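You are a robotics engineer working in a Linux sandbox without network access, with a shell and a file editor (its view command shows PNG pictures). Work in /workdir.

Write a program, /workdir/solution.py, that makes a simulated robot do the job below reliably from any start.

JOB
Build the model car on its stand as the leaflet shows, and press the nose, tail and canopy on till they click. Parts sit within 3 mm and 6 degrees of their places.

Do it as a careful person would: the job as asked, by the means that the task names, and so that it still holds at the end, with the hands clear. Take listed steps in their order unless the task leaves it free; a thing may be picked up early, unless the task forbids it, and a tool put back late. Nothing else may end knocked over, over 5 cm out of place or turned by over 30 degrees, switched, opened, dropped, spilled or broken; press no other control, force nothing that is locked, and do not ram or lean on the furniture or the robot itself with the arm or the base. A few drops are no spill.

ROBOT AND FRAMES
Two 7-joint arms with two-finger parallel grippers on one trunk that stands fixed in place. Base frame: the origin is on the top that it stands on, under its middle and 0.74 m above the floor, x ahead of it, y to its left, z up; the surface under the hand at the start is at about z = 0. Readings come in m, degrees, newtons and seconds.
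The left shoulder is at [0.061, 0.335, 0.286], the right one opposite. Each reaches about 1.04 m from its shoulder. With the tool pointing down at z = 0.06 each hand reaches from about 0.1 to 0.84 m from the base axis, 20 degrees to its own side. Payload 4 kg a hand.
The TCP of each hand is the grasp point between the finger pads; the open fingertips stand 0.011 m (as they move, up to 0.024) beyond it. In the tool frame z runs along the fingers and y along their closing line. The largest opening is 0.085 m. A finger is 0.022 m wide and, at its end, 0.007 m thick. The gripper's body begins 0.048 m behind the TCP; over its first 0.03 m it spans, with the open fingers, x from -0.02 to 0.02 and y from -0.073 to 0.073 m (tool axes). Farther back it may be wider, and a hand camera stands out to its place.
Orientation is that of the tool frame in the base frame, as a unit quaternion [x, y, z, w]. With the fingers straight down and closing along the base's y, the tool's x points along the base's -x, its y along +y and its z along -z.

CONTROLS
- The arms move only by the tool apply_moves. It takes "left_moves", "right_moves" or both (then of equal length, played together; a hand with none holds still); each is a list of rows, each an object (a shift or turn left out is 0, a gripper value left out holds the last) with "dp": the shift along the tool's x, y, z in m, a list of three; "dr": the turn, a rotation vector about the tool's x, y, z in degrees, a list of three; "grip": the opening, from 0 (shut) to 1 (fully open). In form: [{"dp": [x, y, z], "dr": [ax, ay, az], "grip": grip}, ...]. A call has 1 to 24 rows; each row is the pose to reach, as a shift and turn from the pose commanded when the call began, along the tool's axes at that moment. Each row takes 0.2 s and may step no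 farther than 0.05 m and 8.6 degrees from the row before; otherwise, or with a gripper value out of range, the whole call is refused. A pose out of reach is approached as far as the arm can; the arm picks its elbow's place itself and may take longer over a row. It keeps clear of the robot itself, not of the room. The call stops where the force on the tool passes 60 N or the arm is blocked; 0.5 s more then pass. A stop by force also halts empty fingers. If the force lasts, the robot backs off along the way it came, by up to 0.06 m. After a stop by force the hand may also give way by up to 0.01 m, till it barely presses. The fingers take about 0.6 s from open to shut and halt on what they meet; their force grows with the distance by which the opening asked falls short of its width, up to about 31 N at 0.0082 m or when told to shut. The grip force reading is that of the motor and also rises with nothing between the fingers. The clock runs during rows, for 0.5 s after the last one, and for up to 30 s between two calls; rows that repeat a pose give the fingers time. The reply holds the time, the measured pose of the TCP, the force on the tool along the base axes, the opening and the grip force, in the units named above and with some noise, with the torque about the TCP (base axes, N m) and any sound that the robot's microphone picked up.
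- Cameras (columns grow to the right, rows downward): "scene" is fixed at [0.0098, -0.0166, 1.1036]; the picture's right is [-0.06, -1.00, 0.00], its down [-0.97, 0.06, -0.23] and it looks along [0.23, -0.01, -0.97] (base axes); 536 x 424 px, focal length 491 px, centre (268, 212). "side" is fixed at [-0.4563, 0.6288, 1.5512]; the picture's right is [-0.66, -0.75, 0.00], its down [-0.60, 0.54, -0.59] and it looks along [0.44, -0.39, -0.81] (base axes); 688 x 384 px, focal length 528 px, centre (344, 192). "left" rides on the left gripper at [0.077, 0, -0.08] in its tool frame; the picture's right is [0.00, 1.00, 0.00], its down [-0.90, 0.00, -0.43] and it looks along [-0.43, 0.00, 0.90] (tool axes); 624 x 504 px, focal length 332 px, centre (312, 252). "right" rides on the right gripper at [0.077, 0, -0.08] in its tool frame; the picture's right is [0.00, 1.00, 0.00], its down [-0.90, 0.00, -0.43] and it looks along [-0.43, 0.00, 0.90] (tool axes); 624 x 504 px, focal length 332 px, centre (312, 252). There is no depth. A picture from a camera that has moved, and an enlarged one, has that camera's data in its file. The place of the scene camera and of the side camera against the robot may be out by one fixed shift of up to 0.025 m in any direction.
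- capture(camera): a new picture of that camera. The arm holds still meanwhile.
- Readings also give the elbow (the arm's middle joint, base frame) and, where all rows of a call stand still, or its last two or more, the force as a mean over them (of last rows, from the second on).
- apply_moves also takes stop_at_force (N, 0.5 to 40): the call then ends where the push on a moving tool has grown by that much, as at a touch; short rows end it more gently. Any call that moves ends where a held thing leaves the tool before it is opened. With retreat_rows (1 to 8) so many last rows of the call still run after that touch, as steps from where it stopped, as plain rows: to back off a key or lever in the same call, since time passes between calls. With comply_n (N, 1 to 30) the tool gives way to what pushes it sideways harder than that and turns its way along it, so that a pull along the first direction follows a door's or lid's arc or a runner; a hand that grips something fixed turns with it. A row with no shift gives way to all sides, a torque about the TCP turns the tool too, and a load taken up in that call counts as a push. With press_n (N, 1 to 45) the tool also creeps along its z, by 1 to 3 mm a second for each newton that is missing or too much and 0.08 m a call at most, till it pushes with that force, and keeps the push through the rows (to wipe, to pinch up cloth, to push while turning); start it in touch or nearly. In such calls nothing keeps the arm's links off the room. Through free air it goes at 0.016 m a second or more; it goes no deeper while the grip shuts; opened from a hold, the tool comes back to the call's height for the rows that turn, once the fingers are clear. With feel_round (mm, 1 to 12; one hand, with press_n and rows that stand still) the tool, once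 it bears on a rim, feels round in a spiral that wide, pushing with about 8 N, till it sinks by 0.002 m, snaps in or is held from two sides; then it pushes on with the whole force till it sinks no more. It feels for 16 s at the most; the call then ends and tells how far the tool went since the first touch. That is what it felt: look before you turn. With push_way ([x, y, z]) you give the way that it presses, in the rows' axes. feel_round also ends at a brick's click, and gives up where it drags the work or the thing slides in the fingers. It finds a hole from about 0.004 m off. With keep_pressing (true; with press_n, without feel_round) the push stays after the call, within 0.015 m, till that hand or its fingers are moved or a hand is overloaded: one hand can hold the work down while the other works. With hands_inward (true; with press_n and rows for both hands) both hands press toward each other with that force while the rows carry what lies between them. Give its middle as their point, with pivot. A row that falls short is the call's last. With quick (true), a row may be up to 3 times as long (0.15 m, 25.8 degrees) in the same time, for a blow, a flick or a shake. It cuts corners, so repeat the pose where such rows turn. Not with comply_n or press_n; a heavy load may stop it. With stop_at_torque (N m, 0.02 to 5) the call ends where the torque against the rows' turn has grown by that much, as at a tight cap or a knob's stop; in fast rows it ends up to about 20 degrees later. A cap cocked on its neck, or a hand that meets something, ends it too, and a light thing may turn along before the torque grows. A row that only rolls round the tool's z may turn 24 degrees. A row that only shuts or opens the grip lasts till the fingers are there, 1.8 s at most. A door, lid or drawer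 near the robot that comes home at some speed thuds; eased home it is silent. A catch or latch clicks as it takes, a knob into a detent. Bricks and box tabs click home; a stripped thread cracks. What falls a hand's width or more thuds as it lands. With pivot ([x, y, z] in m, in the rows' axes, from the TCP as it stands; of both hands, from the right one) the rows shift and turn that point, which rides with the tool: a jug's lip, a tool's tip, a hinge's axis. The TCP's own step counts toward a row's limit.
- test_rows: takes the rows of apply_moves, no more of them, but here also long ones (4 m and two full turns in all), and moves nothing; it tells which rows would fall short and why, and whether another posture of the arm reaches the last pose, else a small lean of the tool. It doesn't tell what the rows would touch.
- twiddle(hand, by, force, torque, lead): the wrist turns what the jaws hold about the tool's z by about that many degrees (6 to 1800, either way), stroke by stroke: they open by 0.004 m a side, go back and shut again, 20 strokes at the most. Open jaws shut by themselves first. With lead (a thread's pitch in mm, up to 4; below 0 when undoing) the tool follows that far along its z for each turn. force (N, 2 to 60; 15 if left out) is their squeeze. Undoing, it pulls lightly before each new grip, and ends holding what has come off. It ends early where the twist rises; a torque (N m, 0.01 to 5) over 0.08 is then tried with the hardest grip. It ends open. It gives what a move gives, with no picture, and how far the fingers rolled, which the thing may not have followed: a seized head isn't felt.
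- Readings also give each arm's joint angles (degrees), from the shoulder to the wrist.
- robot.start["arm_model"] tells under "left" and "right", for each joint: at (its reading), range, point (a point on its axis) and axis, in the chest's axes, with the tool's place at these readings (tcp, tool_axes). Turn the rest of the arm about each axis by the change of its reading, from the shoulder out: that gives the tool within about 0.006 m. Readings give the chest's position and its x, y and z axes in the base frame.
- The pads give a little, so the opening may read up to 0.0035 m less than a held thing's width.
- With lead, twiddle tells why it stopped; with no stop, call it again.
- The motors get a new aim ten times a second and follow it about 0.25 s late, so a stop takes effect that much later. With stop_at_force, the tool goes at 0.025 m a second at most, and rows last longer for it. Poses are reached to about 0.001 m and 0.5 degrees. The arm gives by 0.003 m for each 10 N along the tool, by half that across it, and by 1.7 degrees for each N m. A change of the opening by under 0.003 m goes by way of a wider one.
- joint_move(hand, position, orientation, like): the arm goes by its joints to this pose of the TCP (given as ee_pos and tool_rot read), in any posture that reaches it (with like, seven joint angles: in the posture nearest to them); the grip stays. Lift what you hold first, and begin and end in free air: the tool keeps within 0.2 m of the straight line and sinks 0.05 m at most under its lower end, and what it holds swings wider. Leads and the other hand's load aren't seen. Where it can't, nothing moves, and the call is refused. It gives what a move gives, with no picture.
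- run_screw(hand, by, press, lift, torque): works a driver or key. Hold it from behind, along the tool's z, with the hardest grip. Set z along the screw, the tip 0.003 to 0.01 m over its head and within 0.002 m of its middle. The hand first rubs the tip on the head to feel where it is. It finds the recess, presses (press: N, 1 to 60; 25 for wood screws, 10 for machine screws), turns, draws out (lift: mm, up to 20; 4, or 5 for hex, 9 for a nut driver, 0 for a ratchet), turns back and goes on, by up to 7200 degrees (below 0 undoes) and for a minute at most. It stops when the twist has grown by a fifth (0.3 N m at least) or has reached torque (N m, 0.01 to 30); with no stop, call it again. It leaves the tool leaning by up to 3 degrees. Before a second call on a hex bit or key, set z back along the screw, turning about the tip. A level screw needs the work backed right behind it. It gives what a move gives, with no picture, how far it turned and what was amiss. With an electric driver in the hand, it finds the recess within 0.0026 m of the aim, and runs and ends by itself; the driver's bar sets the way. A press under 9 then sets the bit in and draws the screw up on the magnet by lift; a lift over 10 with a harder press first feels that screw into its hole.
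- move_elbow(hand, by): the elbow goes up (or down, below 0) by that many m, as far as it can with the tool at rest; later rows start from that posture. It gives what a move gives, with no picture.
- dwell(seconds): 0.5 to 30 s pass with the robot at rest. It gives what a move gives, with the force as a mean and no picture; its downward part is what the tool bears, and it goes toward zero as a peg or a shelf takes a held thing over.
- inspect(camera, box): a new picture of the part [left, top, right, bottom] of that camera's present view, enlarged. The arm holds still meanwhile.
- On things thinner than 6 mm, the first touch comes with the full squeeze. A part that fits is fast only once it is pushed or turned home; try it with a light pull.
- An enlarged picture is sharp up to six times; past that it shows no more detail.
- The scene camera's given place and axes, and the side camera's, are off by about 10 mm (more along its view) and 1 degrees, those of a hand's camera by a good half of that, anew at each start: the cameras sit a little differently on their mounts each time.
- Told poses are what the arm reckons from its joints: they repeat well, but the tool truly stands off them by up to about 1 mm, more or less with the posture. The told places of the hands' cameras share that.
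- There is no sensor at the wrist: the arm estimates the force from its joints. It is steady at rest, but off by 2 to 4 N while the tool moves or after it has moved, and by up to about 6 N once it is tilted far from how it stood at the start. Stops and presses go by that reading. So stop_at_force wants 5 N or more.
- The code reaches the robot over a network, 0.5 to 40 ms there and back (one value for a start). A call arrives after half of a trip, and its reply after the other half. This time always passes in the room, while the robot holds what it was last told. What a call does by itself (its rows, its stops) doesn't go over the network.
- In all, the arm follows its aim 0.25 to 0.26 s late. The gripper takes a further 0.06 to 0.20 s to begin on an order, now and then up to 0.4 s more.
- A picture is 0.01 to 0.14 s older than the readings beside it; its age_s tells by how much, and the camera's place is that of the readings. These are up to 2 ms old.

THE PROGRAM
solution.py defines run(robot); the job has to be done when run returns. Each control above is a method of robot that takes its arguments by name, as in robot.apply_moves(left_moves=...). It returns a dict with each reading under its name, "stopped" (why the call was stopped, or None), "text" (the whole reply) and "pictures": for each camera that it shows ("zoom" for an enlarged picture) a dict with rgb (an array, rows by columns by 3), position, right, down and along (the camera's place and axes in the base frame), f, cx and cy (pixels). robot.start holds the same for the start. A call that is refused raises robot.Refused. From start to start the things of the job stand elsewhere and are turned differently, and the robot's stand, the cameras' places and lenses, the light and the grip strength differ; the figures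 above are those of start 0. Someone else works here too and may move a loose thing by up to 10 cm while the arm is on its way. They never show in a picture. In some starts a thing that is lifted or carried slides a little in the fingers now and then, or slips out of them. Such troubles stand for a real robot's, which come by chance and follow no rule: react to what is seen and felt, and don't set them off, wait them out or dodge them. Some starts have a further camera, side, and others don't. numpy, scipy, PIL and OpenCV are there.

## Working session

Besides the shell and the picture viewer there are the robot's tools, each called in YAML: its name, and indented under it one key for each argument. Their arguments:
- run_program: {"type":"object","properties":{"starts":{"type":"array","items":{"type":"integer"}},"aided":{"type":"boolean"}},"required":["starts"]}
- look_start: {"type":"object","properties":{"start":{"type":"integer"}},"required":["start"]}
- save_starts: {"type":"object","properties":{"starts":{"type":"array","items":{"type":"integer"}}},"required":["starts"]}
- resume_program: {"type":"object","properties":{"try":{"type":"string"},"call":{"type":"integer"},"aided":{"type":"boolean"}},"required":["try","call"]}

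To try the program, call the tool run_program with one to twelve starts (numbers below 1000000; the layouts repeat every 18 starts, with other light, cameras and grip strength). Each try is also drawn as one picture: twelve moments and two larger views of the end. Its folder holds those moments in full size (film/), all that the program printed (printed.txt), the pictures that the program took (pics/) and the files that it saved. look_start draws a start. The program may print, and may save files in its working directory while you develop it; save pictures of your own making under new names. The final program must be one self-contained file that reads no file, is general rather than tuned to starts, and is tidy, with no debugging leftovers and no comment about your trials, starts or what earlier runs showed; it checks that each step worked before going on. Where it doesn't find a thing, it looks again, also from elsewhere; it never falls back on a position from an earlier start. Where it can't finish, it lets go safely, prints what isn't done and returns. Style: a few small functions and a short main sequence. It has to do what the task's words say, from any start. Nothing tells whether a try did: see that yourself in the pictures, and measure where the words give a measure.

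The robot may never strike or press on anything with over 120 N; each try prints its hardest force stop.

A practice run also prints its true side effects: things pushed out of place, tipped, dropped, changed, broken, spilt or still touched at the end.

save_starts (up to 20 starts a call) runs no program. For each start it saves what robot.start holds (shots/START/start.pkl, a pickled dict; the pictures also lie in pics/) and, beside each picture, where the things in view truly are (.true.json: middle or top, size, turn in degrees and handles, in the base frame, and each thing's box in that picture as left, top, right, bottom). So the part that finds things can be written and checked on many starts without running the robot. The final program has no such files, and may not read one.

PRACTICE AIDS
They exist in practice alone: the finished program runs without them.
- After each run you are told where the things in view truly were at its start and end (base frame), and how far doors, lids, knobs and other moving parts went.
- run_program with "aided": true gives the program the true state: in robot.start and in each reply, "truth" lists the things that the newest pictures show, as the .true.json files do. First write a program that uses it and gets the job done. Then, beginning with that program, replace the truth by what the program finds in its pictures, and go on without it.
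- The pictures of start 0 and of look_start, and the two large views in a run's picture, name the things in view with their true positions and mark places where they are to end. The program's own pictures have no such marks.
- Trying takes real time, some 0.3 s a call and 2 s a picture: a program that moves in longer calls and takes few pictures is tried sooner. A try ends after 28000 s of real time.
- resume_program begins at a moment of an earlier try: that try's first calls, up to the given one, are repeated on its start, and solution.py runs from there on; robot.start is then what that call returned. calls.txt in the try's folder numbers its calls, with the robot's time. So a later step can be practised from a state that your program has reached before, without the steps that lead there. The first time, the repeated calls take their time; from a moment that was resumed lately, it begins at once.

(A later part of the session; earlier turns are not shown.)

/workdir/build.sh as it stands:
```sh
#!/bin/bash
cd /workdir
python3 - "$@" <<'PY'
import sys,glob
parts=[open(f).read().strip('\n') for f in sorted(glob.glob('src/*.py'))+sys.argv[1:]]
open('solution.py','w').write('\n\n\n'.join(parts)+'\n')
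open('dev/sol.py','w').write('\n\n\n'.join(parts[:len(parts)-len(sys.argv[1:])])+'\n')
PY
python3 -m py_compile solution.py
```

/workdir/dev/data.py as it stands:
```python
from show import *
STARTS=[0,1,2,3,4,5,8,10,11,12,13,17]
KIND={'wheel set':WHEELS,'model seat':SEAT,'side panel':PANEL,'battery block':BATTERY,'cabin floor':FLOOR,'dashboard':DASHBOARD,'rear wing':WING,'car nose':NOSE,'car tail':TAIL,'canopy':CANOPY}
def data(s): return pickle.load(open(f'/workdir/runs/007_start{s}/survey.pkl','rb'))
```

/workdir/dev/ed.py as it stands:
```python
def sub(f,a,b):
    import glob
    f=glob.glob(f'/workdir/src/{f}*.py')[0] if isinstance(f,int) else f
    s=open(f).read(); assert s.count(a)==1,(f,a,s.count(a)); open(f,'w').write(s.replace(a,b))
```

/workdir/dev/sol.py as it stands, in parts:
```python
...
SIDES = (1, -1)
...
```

```bash
cd /workdir && cat src/5_* src/6_*
```

```text
# ---------------------------------------------------------------- the arms

CAMERA = frame((0.077, 0, -0.08), np.array([-0.43, 0, 0.903]), Y)
WRIST = 0.31
FULLY_OPEN = 0.085
BACK_OFF = pose(-0.07 * Z)


def downward(position, heading):
    """The tool pointing straight down, with its camera on the side given in degrees about z."""
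    return pose(position) @ turn(Z, heading) @ turn(X, 180)


def raised(tools, height):
    tools = np.array(tools)
    tools[..., 2, 3] = np.maximum(tools[..., 2, 3], height)
    return tools


class Linkage:
    """An arm's joints, to tell which poses it can take."""

    def __init__(self, model, chest):
        self.zero, self.limits = np.radians(model['at']), np.add(model['range'], np.outer((0, 0, 0, 0, 5, 5, 10), SIDES))
        self.pivots, self.axes = np.add(model['point'], chest), unit(np.array(model['axis']))
        self.zero_tool = frame(np.add(model['tcp'], chest), np.array(model['tool_axes'][2]), model['tool_axes'][0])

    def forward(self, angles):
        """For rows of joint angles (rad): the tool's poses, and the joints' places and axes."""
        chain, places, axes = np.tile(np.eye(4), (len(angles), 1, 1)), [], []
        for pivot, axis, change in zip(self.pivots, self.axes, (angles - self.zero).T):
            places.append(chain[:, :3, :3] @ pivot + chain[:, :3, 3])
            axes.append(chain[:, :3, :3] @ axis)
            link = np.tile(np.eye(4), (len(angles), 1, 1))
            link[:, :3, :3] = Rotation.from_rotvec(np.outer(change, axis)).as_matrix()
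            link[:, :3, 3] = pivot - link[:, :3, :3] @ pivot
            chain = chain @ link
        return chain @ self.zero_tool, np.stack(places, 1), np.stack(axes, 1)

    def postures(self, tools):
        """Elbow-up joint angles for tool poses, and the degrees left till a limit or the robot itself is met."""
        tools = np.reshape(tools, (-1, 4, 4))
        wrists = tools[:, :3, 3] - WRIST * tools[:, :3, 2]
        angles = np.tile(np.radians([0, 25, 0, 90, 0, 60, 0]), (len(tools), 1))
        angles[:, 0] = np.arctan2(*(wrists - self.pivots[0]).T[1::-1]) * self.axes[0, 2]
        for round_ in range(16):
            reached, places, axes = self.forward(angles)
            wrist = reached[:, :3, 3] - WRIST * reached[:, :3, 2]
            turns = np.radians(rotation_vector(tools @ inv(reached)))
            if round_ == 0:
                angles[:, 6] = (turns * axes[:, 6]).sum(1)
                continue
            error = np.hstack([wrists - wrist, 0.3 * turns])
            effect = np.concatenate([np.cross(axes, wrist[:, None] - places), 0.3 * axes], 2)
            effect[:, 2] = 0
            step = (effect @ np.linalg.solve(effect.swapaxes(1, 2) @ effect + 1e-4 * np.eye(6), error[..., None]))[..., 0]
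            angles += step / np.maximum(1, 2 * np.abs(step).max(1, keepdims=True))
        angles = (np.degrees(angles) + 180) % 360 - 180
        spare = np.minimum(angles - self.limits[:, 0], self.limits[:, 1] - angles).min(1)
        spans = np.linspace(wrists, (wrists + self.pivots[0]) / 2, 8)[..., :2]
        room = 300 * np.minimum(norm(spans, axis=-1) - 0.08, norm(spans - self.pivots[0, :2] * (1, -1), axis=-1) - 0.13)
        spare = np.min([spare, angles[:, 3] - 20, room[0], np.maximum(room.min(0), 3)], axis=0)
        return angles, np.where(norm(error, axis=1) < 0.002, spare, -90)


class Arm:
    """One arm with its gripper and camera.

    Its offsets bring the told places of its tool and camera into line with each other and with the other arm's,
    and its mount corrects how the camera sits. What it holds is a body in the tool's frame. It travels above
    the skyline and left of the wall. Its troubles are the goals at which something went wrong.
    """

    def __init__(self, robot, name, sounds):
        self.robot, self.name, self.reply, self.sounds = robot, name, robot.start, sounds
        self.side = 1 if name == 'left' else -1
        self.linkage = Linkage(robot.start['arm_model'][name], robot.start['chest position'])
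        self.tool_offset, self.camera_offset, self.mount, self.board_colour = np.zeros(3), np.zeros(3), np.eye(4), None
        self.held, self.held_width, self.skyline, self.wall, self.troubles = None, 0, 0.1, -np.inf, []
        self.aim = self.goal = self.tool

    def reading(self, what):
        return np.array(self.reply[f'{self.name}_{what}'])

    @property
    def tool(self):
        return pose(self.reading('ee_pos') + self.tool_offset, Rotation.from_quat(self.reading('tool_rot')).as_matrix())

    @property
    def opening(self):
        return float(self.reading('width'))

    @property
    def grasp(self):
        return Grasp(inv(self.held.pose), self.held_width)

    def shift_readings(self, shift):
        self.tool_offset, self.aim = self.tool_offset + shift, pose(shift) @ self.aim

    def strain(self, tools):
        """How awkward it is to take each pose, and to back off and rise from it; endless where that can't be done."""
        tools = np.reshape(tools, (-1, 4, 4))
        costs, fair = np.full(len(tools), np.inf), tools[:, 2, 2] < -0.3
        if fair.any():
            low = np.array([tools[fair], tools[fair] @ BACK_OFF])
            spare = self.linkage.postures([low, raised(low, 0.17)])[1].reshape(4, -1).min(0)
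            costs[fair] = np.where(spare > 2, 30 / spare, np.inf)
        for trouble in self.troubles:
            costs += (norm((tools - trouble)[:, :2, 3], axis=1) < 0.08) * (1 + 5 * (angle_between(trouble, tools) < 20))
        return costs + 6 * (1 + tools[:, 2, 2]) + 40 * np.maximum(-self.side * tools[:, 1, 3] - 0.1, 0)

    def call(self, control, **arguments):
        """Runs one of the robot's controls and notes what was heard; gives the reply."""
        try:
            reply = control(**arguments)
        except self.robot.Refused as refusal:
            log('  refused', refusal)
            raise OutOfReach(f'the {self.name} arm refused: {refusal}') from refusal
        self.sounds += [line for line in reply['text'].splitlines() if line.startswith('heard')]
        return reply

    def follow(self, path, opening=None, **options):
        """Moves through the poses, a row each; gives why it stopped early, if it did."""
        grip = {} if opening is None else {'grip': float(np.clip(opening / FULLY_OPEN, 0, 1))}
        for first in range(0, len(path), 24):
            steps = inv(self.aim) @ np.array(path[first:first + 24])
            rows = [{'dp': step[:3, 3].tolist(), 'dr': rotation_vector(step).tolist(), **grip} for step in steps]
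            self.reply = self.call(self.robot.apply_moves, **{f'{self.name}_moves': rows}, **options)
            if stopped := self.arrive(self.aim @ steps[-1]):
                return stopped
        return None

    def arrive(self, aim):
        """Takes note of where a move ended and whether the part is still held; gives why it fell short, if it did."""
        stopped = self.reply['stopped'] or ('out of reach' if 'out of reach' in self.reply['text'] else None)
        self.aim = self.tool if stopped else aim
        if self.name == 'right' and self.reading('elbow')[1] < -0.5: log('  wide', self.reading('elbow'), self.tool[:3, 3], self.tool[:3, 2], self.reading('joint angles'))
        if stopped: log('  stopped', self.name, stopped[:150], self.reading('force'), self.tool[:3, 3])
        if self.held and ('left the tool' in (stopped or '') or self.opening < min(self.held_width - 4 * MM, 4 * MM)):
            name, self.held = self.held.shape.name, None
            raise Setback(f'the {name} slipped out of the fingers')
        return stopped

    def glide(self, waypoints, opening=None, pace=1.0):
        """Moves through free air along the waypoints, easing in and out, and comes to rest."""
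        poses = np.array([self.aim, *waypoints])
        steps = inv(poses[:-1]) @ poses[1:]
        rows = np.maximum(norm(steps[:, :3, 3], axis=1) / 0.045, norm(rotation_vector(steps), axis=1) / 8) / pace
        marks = np.concatenate([[0], np.cumsum(rows + 1e-6)])
        speeds = np.array([0.4] + [1] * int(marks[-1] + 0.95) + [0.5, 0.15, 0])
        places = np.interp(np.cumsum(speeds) / speeds.sum() * marks[-1], marks, np.arange(len(marks)))
        legs = np.minimum(places.astype(int), len(steps) - 1)
        stopped = self.follow([between(poses[k], poses[k + 1], at - k) for k, at in zip(legs, places)], opening)
        if stopped or norm((self.tool - self.aim)[:3, 3]) > 5 * MM or angle_between(self.tool, self.aim) > 3:
            log('  short', self.name, (self.tool - self.aim)[:3, 3] / MM, self.reading('joint angles'), self.reading('force'))
            self.aim = self.tool
            raise Setback(stopped) if self.reply['stopped'] else OutOfReach(f'the {self.name} arm fell short')
        self.aim = between(self.aim, self.tool, 0.4)

    def creep(self, goal, force, speed=0.01):
        """Moves slowly to the goal, or till it meets that force; gives how far from the goal it ended."""
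        rows = max(norm((goal - self.aim)[:3, 3]) / (0.2 * speed), angle_between(goal, self.aim) / 3)
        self.follow([between(self.aim, goal, share) for share in np.linspace(0, 1, int(rows) + 2)[1:]], stop_at_force=force)
        return norm((goal - self.tool)[:3, 3])

    def aloft(self, tools, spare=0.0):
        """The poses, raised till the hand and what it holds are that far above the skyline."""
        lowest = (np.array(tools)[..., 2, :3] @ self.held.corners.T).min(-1) if self.held else -0.05
        return raised(tools, self.skyline + spare - np.minimum(lowest, -0.03))

    def travel(self, goal, opening=None):
        """Goes up, across and down to the goal: by rows, or by the joints to untangle the arm or keep its elbow off the wall."""
        self.goal, (start, end) = goal, self.aloft([self.aim, goal])
        first, last = self.linkage.postures([start, end])[0]
        across, joints, _ = self.linkage.forward(np.radians(np.linspace(first, last, 12)))
        log('  elbow', self.name, self.reading('elbow'), joints[0, 3])
        across[:, 2, 3] = np.linspace(start[2, 3], end[2, 3], 12)
        across[:, 0, 3] = np.minimum(across[:, 0, 3], max(start[0, 3], end[0, 3], 0.35))
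        ways = [lambda: self.glide([start, *self.aloft(across[1:-1]), end, goal], opening), lambda: self.swing(goal, last, opening)]
        tangled, elbows = np.abs(first - self.reading('joint angles')).max() > 100, joints[:, 3, 1]
        if tangled or elbows[-1] < min(self.wall + 0.23, elbows[0] - 0.02):
            ways.reverse()
        try:
            ways[0]()
        except OutOfReach:
            ways[1]()

    def swing(self, goal, angles, opening):
        """Goes to the goal from above, taking on the posture nearest to these joint angles."""
        log('  swing', angles, self.reading('joint angles'))
        start, end = self.aloft([self.aim, goal], 0.05)
        with suppress(OutOfReach):
            self.glide([start])
        self.reply = self.call(self.robot.joint_move, hand=self.name, position=(end[:3, 3] - self.tool_offset).tolist(),
                               orientation=Rotation.from_matrix(end[:3, :3]).as_quat().tolist(), like=angles.tolist())
        if stopped := self.arrive(end):
            raise Setback(stopped)
        self.glide([goal], opening)

    def take(self, body, grasp):
        """Moves the open fingers round the body and shuts them on it."""
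        tool = body.pose @ grasp.tool
        self.glide([tool @ pose(-0.055 * Z)], grasp.width + SPREAD, pace=0.4)
        if self.creep(tool, 10, speed=0.025) > 3 * MM:
            log('  short', (inv(tool) @ self.tool)[:3, 3] / MM, self.reading('joint angles'), self.reading('force'))
            raise Setback(f'something is in the way of the {body.shape.name}')
        self.follow([self.aim] * 2, 0)
        log('  gripped', self.opening, grasp.width, self.reading('finger_force'), self.reading('force'), (inv(self.tool) @ tool)[:3, 3] / MM)
        if abs(self.opening - grasp.width) > 4 * MM:
            self.let_go(max(self.opening, grasp.width) + SPREAD)
            raise Setback(f'the {body.shape.name} was not caught')
        self.held, self.held_width = body.moved(inv(self.tool)), max(self.opening, grasp.width)

    def let_go(self, opening):
        """Opens the fingers that far and backs off."""
        self.held = None
        self.follow([self.aim] * 2, opening)
        self.glide([self.aim @ BACK_OFF], pace=0.3)

    def touch(self, tool):
        """Comes down with shut fingers till they touch something, which they should at this pose."""
        self.travel(pose(0.05 * Z) @ tool, 0)
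        self.creep(pose(0.02 * Z) @ tool, 7, speed=0.025)
        self.creep(pose(-MM * Z) @ tool, 7)

    def lift_off(self):
        """Rises from what the fingers have been pressing."""
        self.aim = self.tool
        self.follow([pose(rise * Z) @ self.aim for rise in (0.005, 0.015, 0.025, 0.025, 0.025)])
        self.aim = self.tool

    def look(self, points=None, border=0.0):
        """A picture from the hand, enlarged to these points and a border (m) round them."""
        setting = self.camera_offset, self.mount, [hand_at(self.tool, self.opening)], self.board_colour
        if points is None:
            return View(self.call(self.robot.capture, camera=self.name)['pictures'][self.name], *setting)
        whole = View(self.robot.start['pictures'][self.name])
        whole.pose = self.tool @ CAMERA @ self.mount
        pixels = np.clip(whole.project(points), 0, whole.size)
        needed = np.ptp(pixels, axis=0) + 2 * border * whole.scale(points.mean(0))
        size = whole.size * np.clip((needed / whole.size).max(), 1 / 6, 0.98)
        corner = np.clip((pixels.min(0) + pixels.max(0) - size) / 2, 0, whole.size - size)
        reply = self.call(self.robot.inspect, camera=self.name, box=[round(value) for value in (*corner, *(corner + size))])
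        return View(reply['pictures']['zoom'], *setting)
# ---------------------------------------------------------------- looking

def levelled(car):
    return frame((*car[:2, 3], 0), Z, car[:3, 0])


def match_chassis(view, car):
    guesses = [pose(Z * z * MM) @ car @ turn(Z, yaw) for z in range(-28, 29, 4) for yaw in (-4, -2, 0, 2, 4)]
    return match(view, [Body(CHASSIS, guess) for guess in guesses], 0.025, tries=5, count=1000)


def scattered(body, reach, yaws):
    """Guesses at a body that may stand that far off, and be turned."""
    shifts = np.arange(-reach, reach + MM, 0.03)
    return [body.moved(pose((x, y, 0)) @ turn(Z, yaw, body.centre)) for x, y, yaw in product(shifts, shifts, yaws)]


def overlook(arm, point):
    """A picture from high over a point of the table."""
    arm.travel(downward((*point[:2], 0.36), 0) @ turn(Y, 12), FULLY_OPEN)
    return arm.look()


def find_car(arm):
    """Looks for the chassis from high up and then closely, from one place after another; gives the car's pose."""
    for aside in (0, 0.25, -0.15):
        _, rough = find_stand(overlook(arm, (0.32, aside * arm.side)))
        above = downward((*rough.centre[:2], 0.25), 0)
        if arm.strain(above)[0] < np.inf:
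            arm.travel(above)
            view = arm.look(rough.corners, 0.07)
            score, chassis = match_chassis(view, rough.pose)
            log('find car', _, score, view=view, bodies=[chassis])
            if score > LIKELY:
                return levelled(front_first(view, chassis.pose))
    raise Setback('the chassis is not to be seen')


def calibrate(arm):
    """Looks at the chassis from several sides to learn how the camera sits on the hand; gives the car's pose."""
    car, overview, sights = find_car(arm), arm.look(), []
    arm.shift_readings((overview.told - arm.tool @ CAMERA)[:3, 3])
    for heading, aside in ((0, 0.07), (0, -0.07), (-45, 0), (70, 0.05), (130, 0)):
        arm.travel(downward((*car[:2, 3], 0.16), -heading * arm.side) @ pose(Y * aside))
        view = arm.look(Body(STAND, car).corners, 0.02)
        score, chassis = match_chassis(view, car)
        log('chassis', score, view=view, bodies=[chassis])
        if score > 0.5:
            sights.append((view.told, inv(view.pose) @ chassis.pose))
    if len(sights) < 4:
        raise Setback('the chassis is not seen clearly')

    def unpack(values):
        return twist(values[:6]), pose((*values[6:8], 0)) @ car @ turn(Z, values[8])

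    def misses(values):
        mount, placed = unpack(values)
        return np.ravel([apply(told @ mount @ seen - placed, box(0.05, 0.03, (0.04, 0.06))) for told, seen in sights])

    solved = least_squares(misses, np.zeros(9), loss='soft_l1', f_scale=0.2 * MM)
    log('calibrated', arm.name, solved.x[:3] / MM, np.degrees(solved.x[3:6]), solved.x[6:], solved.fun.std() / MM)
    if solved.fun.std() > 0.4 * MM:
        raise Setback('the views of the chassis do not agree')
    arm.board_colour, (arm.mount, car) = board_colour(overview, car), unpack(solved.x)
    return car


def survey(arm, bench, point, width, lost=None):
    """Looks down on the table round a point and notes the parts that lie there; a lost one may lie anyhow, even on the car."""
    def near(spot):
        return abs(spot[1] - point[1]) < width and 0.04 < spot[0] < bench.board[0, 3] + 0.22

    arm.travel(downward((*point[:2], 0.36), 0) @ turn(Y, 12), FULLY_OPEN)
    view = arm.look()
    bench.loose = [body for body in bench.loose if body.score > SURE or not near(body.centre)]
    log('survey', point, lost and lost.name, view=view)
    for colour in [lost.colour] if lost else PALETTE:
        parts, tried = [lost] if lost else bench.wanted(colour), []
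        alike = [Body(step.part.coloured, bench.car @ step.place) for step in LEAFLET[:bench.done] if step.part.colour == colour]
        while any(map(bench.missing, parts)):
            spots = [(spot, size) for spot, size in patches(view, colour, bench.loose + (alike if lost else [bench.built]))
                     if near(spot) and all(norm(spot - other) > 0.008 for other in tried)]
            if not spots:
                break
            spot, size = spots[0]
            tried.append(spot)
            reach = 0.008 + (0.3 if lost else 0.15) * size
            close = arm.look(spot[None], 0.06 + reach)
            score, body = identify(close, bench, parts, spot, reach, anyhow=bool(lost))
            log('found', body.shape.name, score, body.centre, body.pose[2, :3], view=close, bodies=[body])
            if score > LIKELY:
                bench.loose.append(body)


def see_loose(arm, bench, body):
    """Looks closely at a loose part and notes how it lies; gives it if that is much as was thought."""
    bench.loose.remove(body)
    view, part = arm.look(body.corners, 0.015), body.shape
    score, seen = best(settle(view, bench, guess) for guess in (body, slide(view, body, 0.008)[1]))
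    afresh = identify(view, bench, bench.wanted(part.colour), apply(body.pose, part.coloured.centre), 0.008)
    score, seen = likeliest(view, [(1.03 * score, seen), afresh])
    seen.pose = min(seen.pose @ seen.shape.twins, key=lambda twin: angle_between(twin, body.pose))
    log('before pick', score, (seen.centre - body.centre) / MM, rotation_vector(inv(body.pose) @ seen.pose), view=view, bodies=[seen])
    shift, angle = norm(seen.centre - body.centre), angle_between(seen.pose, body.pose)
    if score < (DOUBTFUL if shift < 3 * MM and angle < 5 else LIKELY):
        raise Setback(f'the {part.name} is no longer there')
    bench.loose.append(seen)
    if seen.shape is not part or shift > 8 * MM or angle > 25:
        raise Setback(f'the {part.name} lies otherwise')
    return seen


def see_held(arm, trust=0.0):
    """Finds how the part sits in the fingers, between which it may have slid and turned. Trust favours how it last sat."""
    body, tool = arm.held.moved(arm.tool), arm.tool
    view, pads = arm.look(body.corners, 0.012), apply(tool, 0.015 * Z)
    unmoved_score, unmoved = refine(view, body, reaches=FINE[2:], slack=UNMOVED)
    for widest, enough in (((0, 6, 0), 0.65), ((24, 90, 18), 0.45)):
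        turns = [turn(axis, angle, pads) for axis, most in zip(tool[:3, :3].T, widest) if most for angle in range(-most, most + 1, 6)]
        guesses = [body.moved(pose(depth * MM * tool[:3, 2]) @ turned) for turned in turns for depth in (-4, 0, 4, 8)]
        score, seen = best([refine(view, body, reaches=FINE), match(view, guesses, 0.01, tries=3 + len(turns) // 4)])
        if trust and score < unmoved_score + trust:
            seen = unmoved
        if body.shape is PANEL:
            score, seen = likeliest(view, [(1.03 * score, seen)] + [refine(view, seen.reversed(axis)) for axis in (X, Y, Z)])
        log('held', score, (seen.centre - body.centre) @ tool[:3, :3] / MM, rotation_vector(seen.pose @ inv(body.pose)) @ tool[:3, :3], view=view, bodies=[seen])
        if score > enough:
            arm.held = seen.moved(inv(tool))
            return
    raise Setback(f'the {body.shape.name} is not to be seen in the fingers')


def see_car(arm, bench, part):
    """The car's pose as the arm sees it from where it is, past that part. Looks farther if the stand has been moved."""
    built, options = bench.built, {'slack': UPRIGHT, 'count': 3000}
    view = arm.look(built.corners)
    moved_score, moved = match(view, [built], 0.006, [part], **options)
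    score, seen = best([refine(view, built, [part], FINE, **options), (moved_score - 0.08, moved)])
    log('car', score, (seen.centre - built.centre) / MM, rotation_vector(seen.pose @ inv(built.pose)), view=view, bodies=[seen, part])
    if score < 0.4:
        view = arm.look()
        score, seen = best([(score, seen), match(view, scattered(built, 0.09, range(-30, 31, 4)), 0.018, [part], 6, **options)])
        log('car far', score, (seen.centre - built.centre) / MM, rotation_vector(seen.pose @ inv(built.pose)), view=view, bodies=[seen, part])
    if score < 0.3:
        raise Setback('the car is not to be seen')
    bench.car = levelled(seen.pose)
    return seen.pose


def see_mounted(arm, bench, step):
    """Whether the part looks fully down in its place, and the part as seen near there (None if it is not)."""
    arm.follow([arm.aim] * 2, FULLY_OPEN)
    car = see_car(arm, bench, Body(step.part, bench.car @ step.place))
    body, built = Body(step.part, car @ step.place), [Body(bench.built.shape, car)]
    view = arm.look(body.corners, 0.015)
    down_score, down = best([refine(view, body, built, FINE, slack=SEATED), match(view, [body], 0.004, built, slack=SEATED)])
    guesses = [body.moved(pose(height * MM * Z) @ turn(axis, 12, body.centre))
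               for height in np.arange(3, step.guided + 10, 4) for axis in (0 * X, X, -X, Y, -Y)]
    free_score, free = match(view, guesses, 0.006, built)
    score, seen = best([(down_score, down), (free_score - 0.1, free)])
    log('mounted', step.part.name, down_score, (down.centre - body.centre) / MM, rotation_vector(inv(body.pose) @ down.pose), free_score, (free.centre - body.centre) / MM, view=view, bodies=[seen] + built)
    return seen is down, seen if score > 0.42 else None
```

```bash
cd /workdir && cat src/7_* src/8_*; cat dev/h_log.py; cat dev/t_mc.py
```

```text
# ---------------------------------------------------------------- choosing grasps and places

SPREAD = 8 * MM
RELEASE = 4 * MM
TO_WALL = 0.645
ROBOT_FEET = np.array([(x + 0.055 * np.cos(a), y + 0.055 * np.sin(a), z)
                       for x, y in ((0.01, 0), (0.061, 0.335), (0.061, -0.335))
                       for a in np.arange(0, 6.28, 0.15) for z in np.arange(0, 0.4, 0.01)])


def cheapest(options, extra_cost, enough=12):
    """Of entries (cost, *option), an option that costs least with its extra cost, which is worked out only as needed."""
    least, chosen = np.inf, None
    for cost, *option in sorted(options, key=lambda entry: entry[0]):
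        if cost >= least or not enough:
            break
        total = cost + extra_cost(*option)
        enough -= bool(total < np.inf)
        if total < least:
            least, chosen = total, option
    return chosen


def tightness(gap):
    return 3 * MM / gap if gap > MM else np.inf


class Room:
    """The room that there is for a hand between the things on the bench, apart from one."""

    def __init__(self, bench, apart_from=None):
        clouds = [body.cloud for body in (Body(CHOCKS, bench.board), bench.built, *bench.loose) if body is not apart_from]
        self.bench, self.points = bench, np.vstack([ROBOT_FEET, apply(bench.board, BOARD.ridges[0, ::3]), *clouds])

    def gap(self, tool, opening):
        """How far the hand keeps from the things, the ground, the leaflet, and the walls behind it and to the right."""
        hand = hand_at(tool, opening), Body(WRIST_AND_CAMERA, tool)
        corners = np.vstack([body.corners for body in hand])
        ahead, aside, up = (corners - self.bench.board[:3, 3]).T
        outer = np.minimum(np.where(up < 0.28, np.where(abs(aside) < 0.27, 0.2, 0.25) + up / 2, 0.43) - ahead, TO_WALL - 0.035 + aside).min()
        gap = min(outer, self.bench.gap(corners))
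        return gap if gap < 0 else min(gap, *(body.clearance(self.points) for body in hand))

    def holding_cost(self, tool, width):
        """How tight it is to come to this pose with open fingers and to shut them there, or the other way round."""
        cost = 0
        for back, opening in ((0, width), (0, width + SPREAD), (0.025, width + SPREAD), (0.06, FULLY_OPEN)):
            if cost < np.inf:
                cost = max(cost, tightness(self.gap(tool @ pose(-back * Z), opening)))
        return cost

    def release_height(self, tool, width, most):
        """How far above this pose, at which a part sits in its place, there is room to let go; endless if over most (mm)."""
        heights = np.arange(0, most + 0.1, 0.5) * MM if tool[2, 2] < -0.8 else ()
        first = bisect_left(heights, True, key=lambda height: all(
            self.gap(pose(height * Z) @ tool, opening) > 0.6 * MM for opening in (width + RELEASE, width)))
        return heights[first] if first < len(heights) else np.inf

    def free_spots(self, radius):
        """Points on the ground near the car with that much room round them, each with a cost."""
        spots = np.array(list(product(np.arange(-0.06, 0.15, 0.03), np.arange(-0.45, 0.46, 0.03), [0]))) + self.bench.board[:3, 3]
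        spots[:, 2] = self.bench.ground(spots)
        spare = KDTree(self.points[:, :2]).query(spots[:, :2])[0] - radius
        return [(0.1 / room + 5 * abs(spot[1]), spot) for room, spot in zip(spare, spots) if room > 0.005]


class Picks:
    """The ways for the arms to pick up one of these loose parts, each as (cost, arm, body, grasp)."""

    def __init__(self, bench, arms, bodies, askew=False):
        self.bench, self.arms, self.part = bench, arms, bodies[0].shape
        grasps = self.part.skewed_grasps if askew else self.part.grasps
        self.rooms, self.costs, self.ways = {body: Room(bench, body) for body in bodies}, {}, []
        for arm, body in product(arms, bodies):
            strains = arm.strain(body.pose @ [grasp.tool for grasp in grasps])
            self.ways += [(strain + grasp.cost, arm, body, grasp) for strain, grasp in zip(strains, grasps) if strain < np.inf]

    def cost(self, _, body, grasp):
        if (body, grasp) not in self.costs:
            self.costs[body, grasp] = self.rooms[body].holding_cost(body.pose @ grasp.tool, grasp.width)
        return self.costs[body, grasp]

    def to_mount(self, step):
        """The best pick after which the same hand can mount the part."""
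        options = []
        for arm, twin in product(self.arms, self.part.twins):
            ways, place = [way for way in self.ways if way[1] is arm], self.bench.car @ step.place @ twin
            strains = arm.strain([place @ grasp.tool for *_, grasp in ways]) if ways else []
            options += [(cost + strain + 6 * np.arccos(-0.999 * pick[2].tool[2, 2]), *pick, place) for (cost, *pick), strain in zip(ways, strains)]

        def extra_cost(arm, body, grasp, place):
            cost = self.cost(arm, body, grasp)
            return cost + (cost < np.inf and 400 * self.rooms[body].release_height(place @ grasp.tool, grasp.width, step.guided - 1.5))

        chosen = cheapest(options, extra_cost)
        return chosen and chosen[:3]

    def to_stand_up(self):
        """The best pick after which the same hand can set the part down upright."""
        return cheapest([way for way in self.ways if stands_it_up(self.part, way[3])], self.cost)

    def to_hand_over(self):
        """The best pick after which the other hand can take the part from above, followed by that second grasp."""
        seconds = [grasp for grasp in self.part.grasps if stands_it_up(self.part, grasp)]
        firm = [way for way in self.ways if way[3].cost < 9]
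        options = [(cost + second.cost + 8 * (1 + second.tool[2, 2]), *pick, second)
                   for (cost, *pick), second in product(firm, seconds) if -0.75 < pick[2].tool[:3, 2] @ second.tool[:3, 2] < 0.3]

        def extra_cost(arm, body, grasp, second):
            cost = self.cost(arm, body, grasp)
            cost += cost < np.inf and 2 * tightness(gap_between_hands(grasp, second) - MM)
            return cost + (cost < np.inf and plan_meeting(self.bench, arm, self.arms[arm.side > 0], grasp, second)[0])

        return cheapest(options, extra_cost)

    def to_shift(self):
        """The best pick of any kind."""
        return cheapest(self.ways, self.cost)


@cache
def stands_it_up(part, grasp):
    lowest = min(body.corners[:, 2].min() for body in (hand_at(grasp.tool, grasp.width + SPREAD), Body(WRIST_AND_CAMERA, grasp.tool)))
    return grasp.tool[2, 2] < -0.45 and lowest > part.corners[:, 2].min() + 2 * MM


def gap_between_hands(first, second):
    """How far two open hands keep from each other when they have these grasps on one part."""
    hands = [(hand_at(grasp.tool, grasp.width + SPREAD), hand_at(grasp.tool, grasp.width), Body(WRIST_AND_CAMERA, grasp.tool))
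             for grasp in (first, second)]
    return min(one.clearance(apply(other.pose, other.shape.ridges[0, ::2]))
               for ones, others in (hands, hands[::-1]) for one, other in product(ones, others))


def plan_meeting(bench, giver, taker, first, second):
    """The cost of the best place left of the car for passing a part from one grasp to the other, and the giver's pose there."""
    towards, back = first.tool[:3, 2], second.tool[:3, 2]
    middle = frame((first.tool + second.tool)[:3, 3] / 2, -towards - back, towards - back)
    parts = np.array([pose((x, bench.car[1, 3] + aside, 0.15)) @ turn(Z, yaw - 90 * giver.side) @ inv(middle)
                      for x, aside, yaw in product(bench.board[0, 3] + np.array([0.03, 0.09]), (0.18, 0.24), (-25, 0, 25))])
    costs = giver.strain(parts @ first.tool) + taker.strain(parts @ second.tool)
    return costs.min(), parts[costs.argmin()] @ first.tool


def plan_drag(bench, arms, body):
    """An arm, its pose with the shut fingertips on top of a part, and a shift after which the part can be picked up."""
    room, cloud = Room(bench), body.cloud
    top = cloud[(cloud[:, 2] - 2 * norm((cloud - body.centre)[:, :2], axis=1)).argmax()]
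    touches = np.array([downward(top, heading) @ turn(Y, lean) @ pose(-fingertip(0) * Z)
                        for heading in range(0, 360, 30) for lean in (0, 30)])
    shifts = [length * way for length in (0.03, 0.06, 0.1) for way in compass(12)]
    for shift in sorted(shifts, key=lambda shift: 0.2 * norm(shift) - body.moved(pose(shift)).clearance(room.points, 0.03)):
        path = [pose(share * shift) for share in (0, 0.1, 0.25, 0.5, 0.75, 1)]
        gaps = [min(bench.gap(apply(at, cloud)), body.moved(at).clearance(room.points)) for at in path]
        if min(gaps) > min(gaps[0], 0) - MM and Picks(bench, arms, [body.moved(path[-1])]).to_shift():
            options = [(strain, arm, touch) for arm in arms
                       for strain, touch in zip(arm.strain(touches) + arm.strain(path[-1] @ touches), touches)]
            if chosen := cheapest(options, lambda _, touch: tightness(min(room.gap(at @ touch, 0) for at in path))):
                return *chosen, shift
    return None


def plan_mount(bench, arm, step):
    """Which way round the held part goes into its place in the car's frame, and at what height to let go of it."""
    room, places = Room(bench), step.place @ step.part.twins

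    def height(place):
        return room.release_height(bench.car @ place @ arm.grasp.tool, arm.held_width, step.guided)

    chosen = cheapest(zip(arm.strain(bench.car @ places @ arm.grasp.tool), places), lambda place: 400 * height(place))
    return chosen and (chosen[0], height(chosen[0]))


def plan_set_down(bench, arms, arm):
    """Where the held part can be set down: upright if that can be done, and so that the next pick gets it further."""
    room, part, options = Room(bench), arm.held.shape, []
    spots = room.free_spots(part.radius)
    later = np.minimum(arm.strain([downward(spot, 0) for _, spot in spots]), 15)
    spots = leading(((-cost - strain - 5 * norm(spot - arm.tool[:3, 3]), spot) for (cost, spot), strain in zip(spots, later)), 16)
    for up, yaw, (merit, spot) in product(part.rests, range(0, 360, 30), spots):
        body = resting(part, up, yaw)
        options.append((50 * (1 - up[2]) - merit, body.moved(pose(spot - (*body.centre[:2], body.corners[:, 2].min())))))
    strains = arm.strain([body.pose for _, body in options] @ arm.grasp.tool)
    options = [(cost + strain, body) for (cost, body), strain in zip(options, strains)]

    def holding_cost(body):
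        return room.holding_cost(pose(MM * Z) @ body.pose @ arm.grasp.tool, arm.held_width)

    def leads_on(body):
        picks = Picks(bench, arms, [body])
        return picks.to_mount(LEAFLET[bench.done]) if body.pose[2, 2] > 0.9 else picks.to_stand_up() or picks.to_hand_over()

    roomy = (body for cost, body in sorted(options, key=lambda entry: entry[0]) if cost + holding_cost(body) < np.inf)
    chosen = list(islice(filter(leads_on, islice(roomy, 0, 90, 3)), 1))
    chosen = chosen or cheapest(options, lambda body: min(holding_cost(body), 200), 500)
    if not chosen:
        raise Setback(f'there is nowhere to set the {part.name} down')
    return chosen[0]
# ---------------------------------------------------------------- the job

ATTEMPTS = 16
NUDGES = MM * np.array([0 * X, 0 * X, X, -X, 0 * X, 0.7 * Y, -0.7 * Y])


class Job:
    """The two arms at the bench."""

    def __init__(self, robot):
        self.bench, self.sounds = Bench(np.eye(4)), []
        self.arms = [Arm(robot, name, self.sounds) for name in ('left', 'right')]
        self.working, self.lost_at, self.checks_due, self.nudges = self.arms[0], None, 0, cycle(NUDGES)

    def park(self, arm):
        place = downward((0.35, self.bench.board[1, 3] + 0.53 * arm.side, 0.25), 0)
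        if not np.allclose(arm.aim, place, atol=0.03):
            arm.travel(place)

    def use(self, arm):
        """Gets the other arm out of this one's way."""
        self.park(self.arms[arm.side > 0])
        self.working = arm
        return arm

    def persist(self, action, *arguments):
        """Tries an action till it reports success, getting the hands free after each setback."""
        reason = 'no grasp led to its place'
        for _ in range(ATTEMPTS):
            try:
                if action(*arguments):
                    return
            except Setback as setback:
                log('SETBACK', setback)
                reason, self.lost_at = setback, self.working.tool[:3, 3]
                self.working.troubles.append(self.working.goal)
                self.get_clear()
        raise Setback(reason)

    def get_clear(self):
        """Draws each hand back from whatever it is near."""
        for arm in self.arms:
            if arm.tool[2, 3] < 0.22:
                with suppress(Setback):
                    arm.glide([pose(0.05 * Z) @ arm.tool if arm.held else arm.tool @ BACK_OFF], pace=0.3)

    def get_ready(self, arm):
        """Calibrates an arm's camera, brings the second arm into line with the first, and looks over the arm's side."""
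        arm.camera_offset = np.zeros(3)
        car = calibrate(self.use(arm))
        if self.arms[arm.side > 0].board_colour is None:
            self.bench, arm.wall = Bench(car), car[1, 3] - TO_WALL
        elif norm(offset := (self.bench.car - car)[:3, 3]) < 5 * MM:
            arm.camera_offset = offset
            arm.shift_readings(offset)
        else:
            self.bench.car = car
        for aside in (0.13, 0.4):
            survey(arm, self.bench, self.bench.board[:3, 3] + (0.02, aside * arm.side, 0), 0.19)
        return True

    def find(self, part):
        """The loose parts of this kind. If one is missing, looks for it where it was lost, and then all round."""
        bench, middle = self.bench, self.bench.board[:3, 3]
        stretches = [middle + (ahead, aside * side, 0) for ahead, aside, side in product((0.06, -0.02), (0.25, 0.05, 0.45), SIDES)]
        looks = [(point, 0.3, None) for point in stretches] + [(point, 0.15, part) for point in stretches[:6]]
        if self.lost_at is not None:
            near = np.clip(self.lost_at, middle - (0, 0.45, 0), middle + (0.06, 0.45, 0))
            looks = [(near, 0.25, None), (near, 0.15, part)] + looks
        for point, width, lost in looks:
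            if not bench.missing(part, LIKELY if lost or self.lost_at is None else SURE):
                break
            survey(self.use(self.arms[int(point[1] < middle[1])]), bench, point, width, lost)
        found = [body for body in bench.loose if body.shape is part]
        if not found:
            bench.loose.clear()
            raise Setback(f'no {part.name} is to be seen')
        return [body for body in found if bench.ground(body.corners).max() > 0.02] or found

    def fetch(self, step):
        """Picks the step's part up, turning it over from hand to hand if need be; gives the arm that holds it."""
        bodies = self.find(step.part)
        picks = Picks(self.bench, self.arms, bodies)
        plan = (picks.to_mount(step) or picks.to_stand_up() or picks.to_hand_over() or picks.to_shift()
                or Picks(self.bench, self.arms, bodies, askew=True).to_shift())
        if not plan:
            self.bench.loose = [body for body in self.bench.loose if body.shape is not step.part and body.score > SURE]
            self.drag(bodies[0])
            raise Setback(f'the {step.part.name} cannot be gripped where it lies')
        arm, body, grasp, *second = plan
        log('PLAN', step.part.name, arm.name, grasp.cost, grasp.width, grasp.tool[:3, 2], len(second), arm.reply['time_s'])
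        self.use(arm).travel(body.pose @ grasp.tool @ BACK_OFF, FULLY_OPEN)
        body = see_loose(arm, self.bench, body)
        self.bench.loose.remove(body)
        arm.take(body, grasp)
        arm.glide([pose(0.05 * Z) @ arm.aim], pace=0.4)
        see_held(arm)
        return self.hand_over(arm, *second) if second else arm

    def drag(self, body):
        """Draws a part to where there is more room, under the shut fingertips."""
        if plan := plan_drag(self.bench, self.arms, body):
            arm, touch, shift = plan
            log('DRAG', arm.name, body.shape.name, body.centre, shift, touch[:3, 2])
            self.use(arm).touch(touch)
            arm.follow([pose(share * shift) @ arm.aim for share in np.linspace(0, 1, 16)], press_n=7)
            log('  dragged', (arm.tool - touch)[:3, 3] / MM, arm.reading('force'))
            arm.lift_off()

    def hand_over(self, giver, grasp):
        """Passes the held part to the other arm, and gives that arm."""
        taker = self.arms[giver.side > 0]
        giver.travel(plan_meeting(self.bench, giver, taker, giver.grasp, grasp)[1])
        taker.travel(giver.tool @ giver.held.pose @ grasp.tool @ pose(-0.1 * Z), grasp.width + SPREAD)
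        see_held(giver)
        body, gap = giver.held.moved(giver.tool), gap_between_hands(giver.grasp, grasp)
        if gap < 0.5 * MM or angle_between(taker.aim, body.pose @ grasp.tool) > 30:
            raise Setback('the hands would meet')
        taker.take(body, grasp)
        self.working = taker
        giver.let_go(giver.held_width + SPREAD)
        giver.glide([giver.aim @ pose(-0.03 * Z)])
        see_held(self.use(taker))
        return taker

    def set_down(self, arm):
        """Puts the held part on a free spot."""
        body = plan_set_down(self.bench, self.arms, self.use(arm))
        log('SET DOWN', body.centre, body.pose[2, :3])
        arm.travel(pose(0.045 * Z) @ body.pose @ arm.grasp.tool)
        with suppress(Setback):
            see_held(arm)
        goal = body.pose @ arm.grasp.tool
        if arm.creep(pose(0.008 * Z) @ goal, 7, speed=0.025) < 3 * MM:
            arm.creep(pose(-0.5 * MM * Z) @ goal, 7)
        self.bench.loose.append(arm.held.moved(arm.tool))
        arm.let_go(arm.held_width + SPREAD)

    def line_up(self, arm, place, trust):
        """Looks at the held part and at the car; gives the tool's pose that seats the part, if that is right below."""
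        see_held(arm, trust)
        goal = see_car(arm, self.bench, arm.held.moved(arm.tool)) @ place @ arm.grasp.tool
        return goal if norm((goal - arm.tool)[:2, 3]) < 5 * MM and angle_between(goal, arm.tool) < 6 else None

    def insert(self, arm, step, place, height):
        """Lowers the held part from over its place, the last bit by feel; tells whether it went in."""
        entry, outward = (step.guided + 7) * MM * Z, 1.5 * MM * unit(self.bench.car[:3, :2] @ step.position[:2])
        if (goal := self.line_up(arm, place, 0)) is None:
            return False
        arm.glide([raised(pose(outward) @ goal, arm.aim[2, 3])])
        if arm.creep(pose(entry + outward) @ goal, 8, speed=0.025) > 2 * MM or (goal := self.line_up(arm, place, 0.15)) is None:
            return False
        goal = pose(goal[:3, :3] @ next(self.nudges) * (1, 1, 0)) @ goal
        arm.glide([pose(entry) @ goal])
        self.sounds.clear()
        arm.creep(pose(height * Z) @ goal, 8)
        log('  lowered', height / MM, (arm.tool - goal)[:3, 3] / MM, arm.reading('force'))
        return (arm.tool - goal)[2, 3] < max(height + MM, step.guided * MM)

    def mount(self, arm, step):
        """Carries the held part to its place, puts it in and lets go; tells whether this grasp allowed that."""
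        for _ in range(4):
            if not (plan := plan_mount(self.bench, arm, step)):
                return False
            place, height = plan
            over = pose((arm.skyline - Body(step.part, place).corners[:, 2].min()) * Z)
            arm.travel(over @ self.bench.car @ place @ arm.grasp.tool)
            if self.insert(arm, step, place, height):
                self.checks_due = 2
                arm.let_go(arm.held_width + RELEASE)
                return True
            arm.glide([raised(arm.aim, arm.goal[2, 3])], pace=0.3)
        raise Setback(f'the {step.part.name} does not go into its place')

    def clicked(self):
        return any(word in sound for sound in self.sounds for word in ('snap', 'click'))

    def press(self, step):
        """Presses the part with the shut fingers, harder and harder if it is to click; gives how high it then stands."""
        touch = downward(apply(self.bench.car @ step.place, np.multiply(step.top, MM)) + fingertip(0) * Z, 0)
        arm = self.use(min(self.arms, key=lambda arm: arm.strain(touch)[0] + 3 * (arm is not self.working)))
        arm.touch(touch)
        for force in (8, 12, 17, 24, 32) if step.clicks else (8,):
            if step.clicks and self.clicked():
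                break
            arm.follow([arm.aim] * 6, press_n=force)
            arm.aim = arm.tool
            log('  press', force, (arm.tool - touch)[:3, 3] / MM, arm.reading('force'), self.sounds)
        proud = (arm.tool - touch)[2, 3]
        arm.lift_off()
        arm.glide([touch @ BACK_OFF], pace=0.3)
        return proud

    def attempt(self, step):
        """One try at a step of the leaflet; tells whether its part now sits in its place."""
        for arm in self.arms:
            if arm.held:
                self.set_down(arm)
        if self.checks_due:
            self.working.travel(downward((self.bench.car @ step.place)[:3, 3] + 0.11 * Z, 0))
        return (self.checks_due or self.mount(self.fetch(step), step)) and self.make_sure(step)

    def make_sure(self, step):
        """Looks at the part that was put on, and presses it home if it is to click or may not be fully down."""
        down, seen = see_mounted(self.working, self.bench, step)
        if down and self.bench.in_place(seen, 1.1 * MM, 3) and not step.clicks:
            return True
        if self.bench.in_place(seen, 5 * MM, 20):
            proud = self.press(step)
            _, seen = see_mounted(self.working, self.bench, step)
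            log('  pressed', proud / MM, self.sounds)
            if proud < 2 * MM and self.bench.in_place(seen, 2.6 * MM, 7) and (self.clicked() or not step.clicks):
                return True
        self.checks_due -= 1
        self.bench.loose += [seen] if seen and not self.checks_due else []
        raise Setback(f'the {step.part.name} does not sit in its place')

    def carry_out(self, step):
        for arm in self.arms:
            arm.skyline, arm.troubles = self.bench.built.corners[:, 2].max() + 0.015, []
        self.persist(self.attempt, step)
        self.bench.done += 1
        self.lost_at, self.checks_due, self.nudges = None, 0, cycle(NUDGES)

    def leave(self):
        """Sets down what is still held and takes both hands away from the car."""
        for arm in sorted(self.arms, key=lambda arm: arm is not self.working):
            if arm.held:
                self.set_down(arm)
            self.park(arm)
        return True

    def empty_hands(self):
        """Lowers what is still held onto whatever lies below it, and lets go."""
        for arm in self.arms:
            if arm.held:
                with suppress(Setback):
                    arm.creep(pose(-arm.held.moved(arm.tool).corners[:, 2].min() * Z) @ arm.aim, 7, speed=0.025)
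                    arm.let_go(arm.held_width + SPREAD)


def run(robot):
    job = Job(robot)
    try:
        for arm in reversed(job.arms):
            job.persist(job.get_ready, arm)
        for step in LEAFLET:
            job.carry_out(step)
        print('The car is built.')
    except Setback as setback:
        print(f"Stopped: {setback}. Not mounted: {', '.join(step.part.name for step in LEAFLET[job.bench.done:])}.")
    with suppress(Setback):
        job.persist(job.leave)
    job.empty_hands()
import pickle as _pk, time as _tm, os as _os
np.set_printoptions(precision=3, suppress=True, linewidth=170)
_N=[0]; _T0=_tm.time(); _OUT=open('log.txt','w',buffering=1); _os.makedirs('dbg',exist_ok=True)
def pack(view):
    return dict(told=view.told,pose=view.pose,f=view.f,middle=view.middle,png=cv2.imencode('.png',view.rgb)[1],board=view.board_colour,hands=[(b.pose,round(2000*b.shape.hulls[0].points[:,1].min())) for b in view.blockers])
def log(*a,view=None,bodies=(),others=()):
    tag=''
    if view is not None:
        _N[0]+=1; tag='[%03d]'%_N[0]
        _pk.dump(dict(view=pack(view),bodies=[(getattr(b.shape,'name','chassis' if b.shape is CHASSIS else len(b.shape.hulls)),b.pose) for b in bodies if b is not None],what=a[0]),open('dbg/%03d.pkl'%_N[0],'wb'))
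    print('%5.0f'%(_tm.time()-_T0),tag,*[round(float(x),3) if isinstance(x,(float,np.floating)) else x for x in a],file=_OUT)
from t_plan import *
from multiprocessing import Pool
import collections
def rest_on(B,b):
    """lowest centre over leans about the nearest board edge"""
    opts=[]
    for ax in (X,Y):
        for lean in range(-36,37,2):
            c=b.moved(turn(ax,lean,b.centre)); c=c.moved(pose(-Z*B.gap(c.cloud))); opts.append((c.centre[2]+1e-6*abs(lean),ax,lean,c))
    def descend(ax):
        L=[o for o in opts if o[1] is ax]; i=18
        while True:
            j=min((k for k in (i-1,i,i+1) if 0<=k<len(L)),key=lambda k:L[k][0])
            if j==i: return L[i]
            i=j
    return min(descend(X),descend(Y),key=lambda o:o[0])[3]
JOBS={}; NEAR=os.environ.get('NEAR')
def one(a):
    seed,upright=a; rng=np.random.default_rng(seed); s=[3,3,3,0,8,11][seed%6]; k=[1,2,3,5,6,8,9,10,11,12][seed//6%10]
    if s not in JOBS: JOBS[s]=make(s)
    job=JOBS[s]; B=job.bench; st=LEAFLET[k]; B.done=k
    while True:
        x,y=rng.uniform(-0.23,0.22),rng.uniform(-0.5,0.5)
        if NEAR: x,y=rng.uniform(-0.12,0.12),rng.uniform(-0.18,0.18)
        ups=[u for u in st.part.rests if (u[2]>0.9)==upright] or [Z]
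        b=resting(st.part,ups[rng.integers(len(ups))],rng.uniform(0,360)); b=b.moved(pose(np.array([x,y,0.1])+B.car[:3,3]-b.centre))
        far=b.corners[:,0].max()-B.car[0,3]
        if B.ground(b.cloud).max()>0.02 and not NEAR or far>(0.21 if abs(y)<0.22 else 0.25) or min(norm(b.cloud[:,:2]-c,axis=1).min() for c in ((0,0),(.06,.335),(.06,-.335)))<0.06: continue
        b=rest_on(B,b)
        if b.clearance(B.built.cloud)>-1e-3: break
    B.loose=[b]
    for arm in job.arms: arm.held=None
    try: o=play(job,st)
    except Setback: o=st.part.name+':X!!'
    return seed,s,o,round(x,2),round(y,2),b.pose[2,:3].round(2),round(np.degrees(np.arctan2(b.pose[1,0],b.pose[0,0])))
if __name__=='__main__':
    seeds=range(int(sys.argv[2])) if len(sys.argv)==3 else map(int,sys.argv[3:])
    res=Pool(2).map(one,[(i,sys.argv[1]=='up') for i in seeds],3)
    bad=[r for r in res if '!!' in r[2]]
    for r in sorted(bad,key=lambda r:r[2])[:16]: print(*r)
    print(len(bad),'of',len(res),'DRAG',sum('DRAG' in r[2] for r in res),'SKEW',sum('SKEW' in r[2] for r in res),collections.Counter(r[2][:5] for r in bad)); print(*[r[0] for r in bad])
```

```bash
cd /workdir && cat dev/t_plan.py && PYTHONPATH=dev python3 - <<'E'
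from ed import sub
sub(2,""" + [((-12, 0, 11), Y, 31, 2), ((8.5, 0, 11), X, 53, 2)])""",""" + [((-12, 0, 11), Y, 31, 2)])""")
sub(2,"""            [((0, 0, 15), X, 24, 6), ((0, 0, 4), Y, 53.6, 5)] + [((0, 22 * s, 5), X, 17, 5) for s in SIDES],
            crease=50, reversible=True)""","""            [((0, 0, 15), X, 24, 6), ((0, 0, 4), Y, 53.6, 5)] + [((0, 22 * s, 5), X, 17, 5) for s in SIDES]
            + [((0, 25 * s, 9), Z, 18, 4) for s in SIDES], crease=50, reversible=True)""")
E
./build.sh dev/h_log.py && cd dev && time OMP_NUM_THREADS=1 python3 t_mc.py other x $(python3 -c "print(*[i for i in range(600) if i//6%10==9])")
```

```text
from fake import *
from data import *
import time
def make(s):
    job=Job(Fake(s)); d=data(s); job.bench=Bench(d['views'][0]['car'])
    for r in pickle.load(open('/workdir/dev/close.pkl','rb')):
        if r[0]==s and job.bench.missing(KIND[r[1]['name']]) and all(norm(b.pose[:3,3]-r[3][:3,3])>.01 for b in job.bench.loose): job.bench.loose.append(Body(KIND[r[1]['name']],r[3]))
    return job
def tilt(g): return round(np.degrees(np.arccos(np.clip(-g.tool[2,2],-1,1))))
def play(job,step):
    B=job.bench; out=step.part.name[:5]+':'
    for k in range(5):
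        picks=Picks(B,job.arms,[b for b in B.loose if b.shape is step.part])
        for nm,f in (('',lambda:picks.to_mount(step)),('UP',picks.to_stand_up),('HAND',picks.to_hand_over),('SHIFT',picks.to_shift),('SKEW',lambda:Picks(B,job.arms,list(picks.rooms),True).to_shift())):
            plan=f()
            if plan: break
        else:
            b=list(picks.rooms)[0]; B.loose.remove(b); d=plan_drag(B,job.arms,b)
            if not d: return out+'NONE!!'
            B.loose.append(b.moved(pose(d[2]))); out+='DRAG '; continue
        arm,body,g,*sec=plan; out+=f'{nm}{arm.name[0]}{tilt(g)}/{g.cost:.0f}'
        B.loose.remove(body)
        if sec: arm=job.arms[arm.side>0]; g=sec[0]; out+=f'>{tilt(g)}/{g.cost:.0f}'
        arm.held=Body(step.part,inv(g.tool)); arm.held_width=g.width
        m=plan_mount(B,arm,step)
        if m: arm.held=None; return out+f' h{m[1]/MM:g}'
        b=plan_set_down(B,job.arms,arm); B.loose.append(b); arm.held=None; out+=f' down{b.pose[2,2]:.0f} '
    return out+'LOOP!!'
if __name__=='__main__':
  print({n:len(p.grasps) for n,p in KIND.items()})
  for s in map(int,sys.argv[1:]):
    job=make(s); t=time.time(); out=[]
    for step in LEAFLET:
        out.append(play(job,step)); job.bench.done+=1
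    print(s,'%.0fs'%(time.time()-t),' | '.join(out),flush=True)
419 11 rear :NONE!! 0.21 0.28 [ 0.84 -0.17  0.52] -13
1 of 60 DRAG 0 SKEW 5 Counter({'rear ': 1})
419
real	0m24.351s
user	0m46.565s
sys	0m0.259s
```

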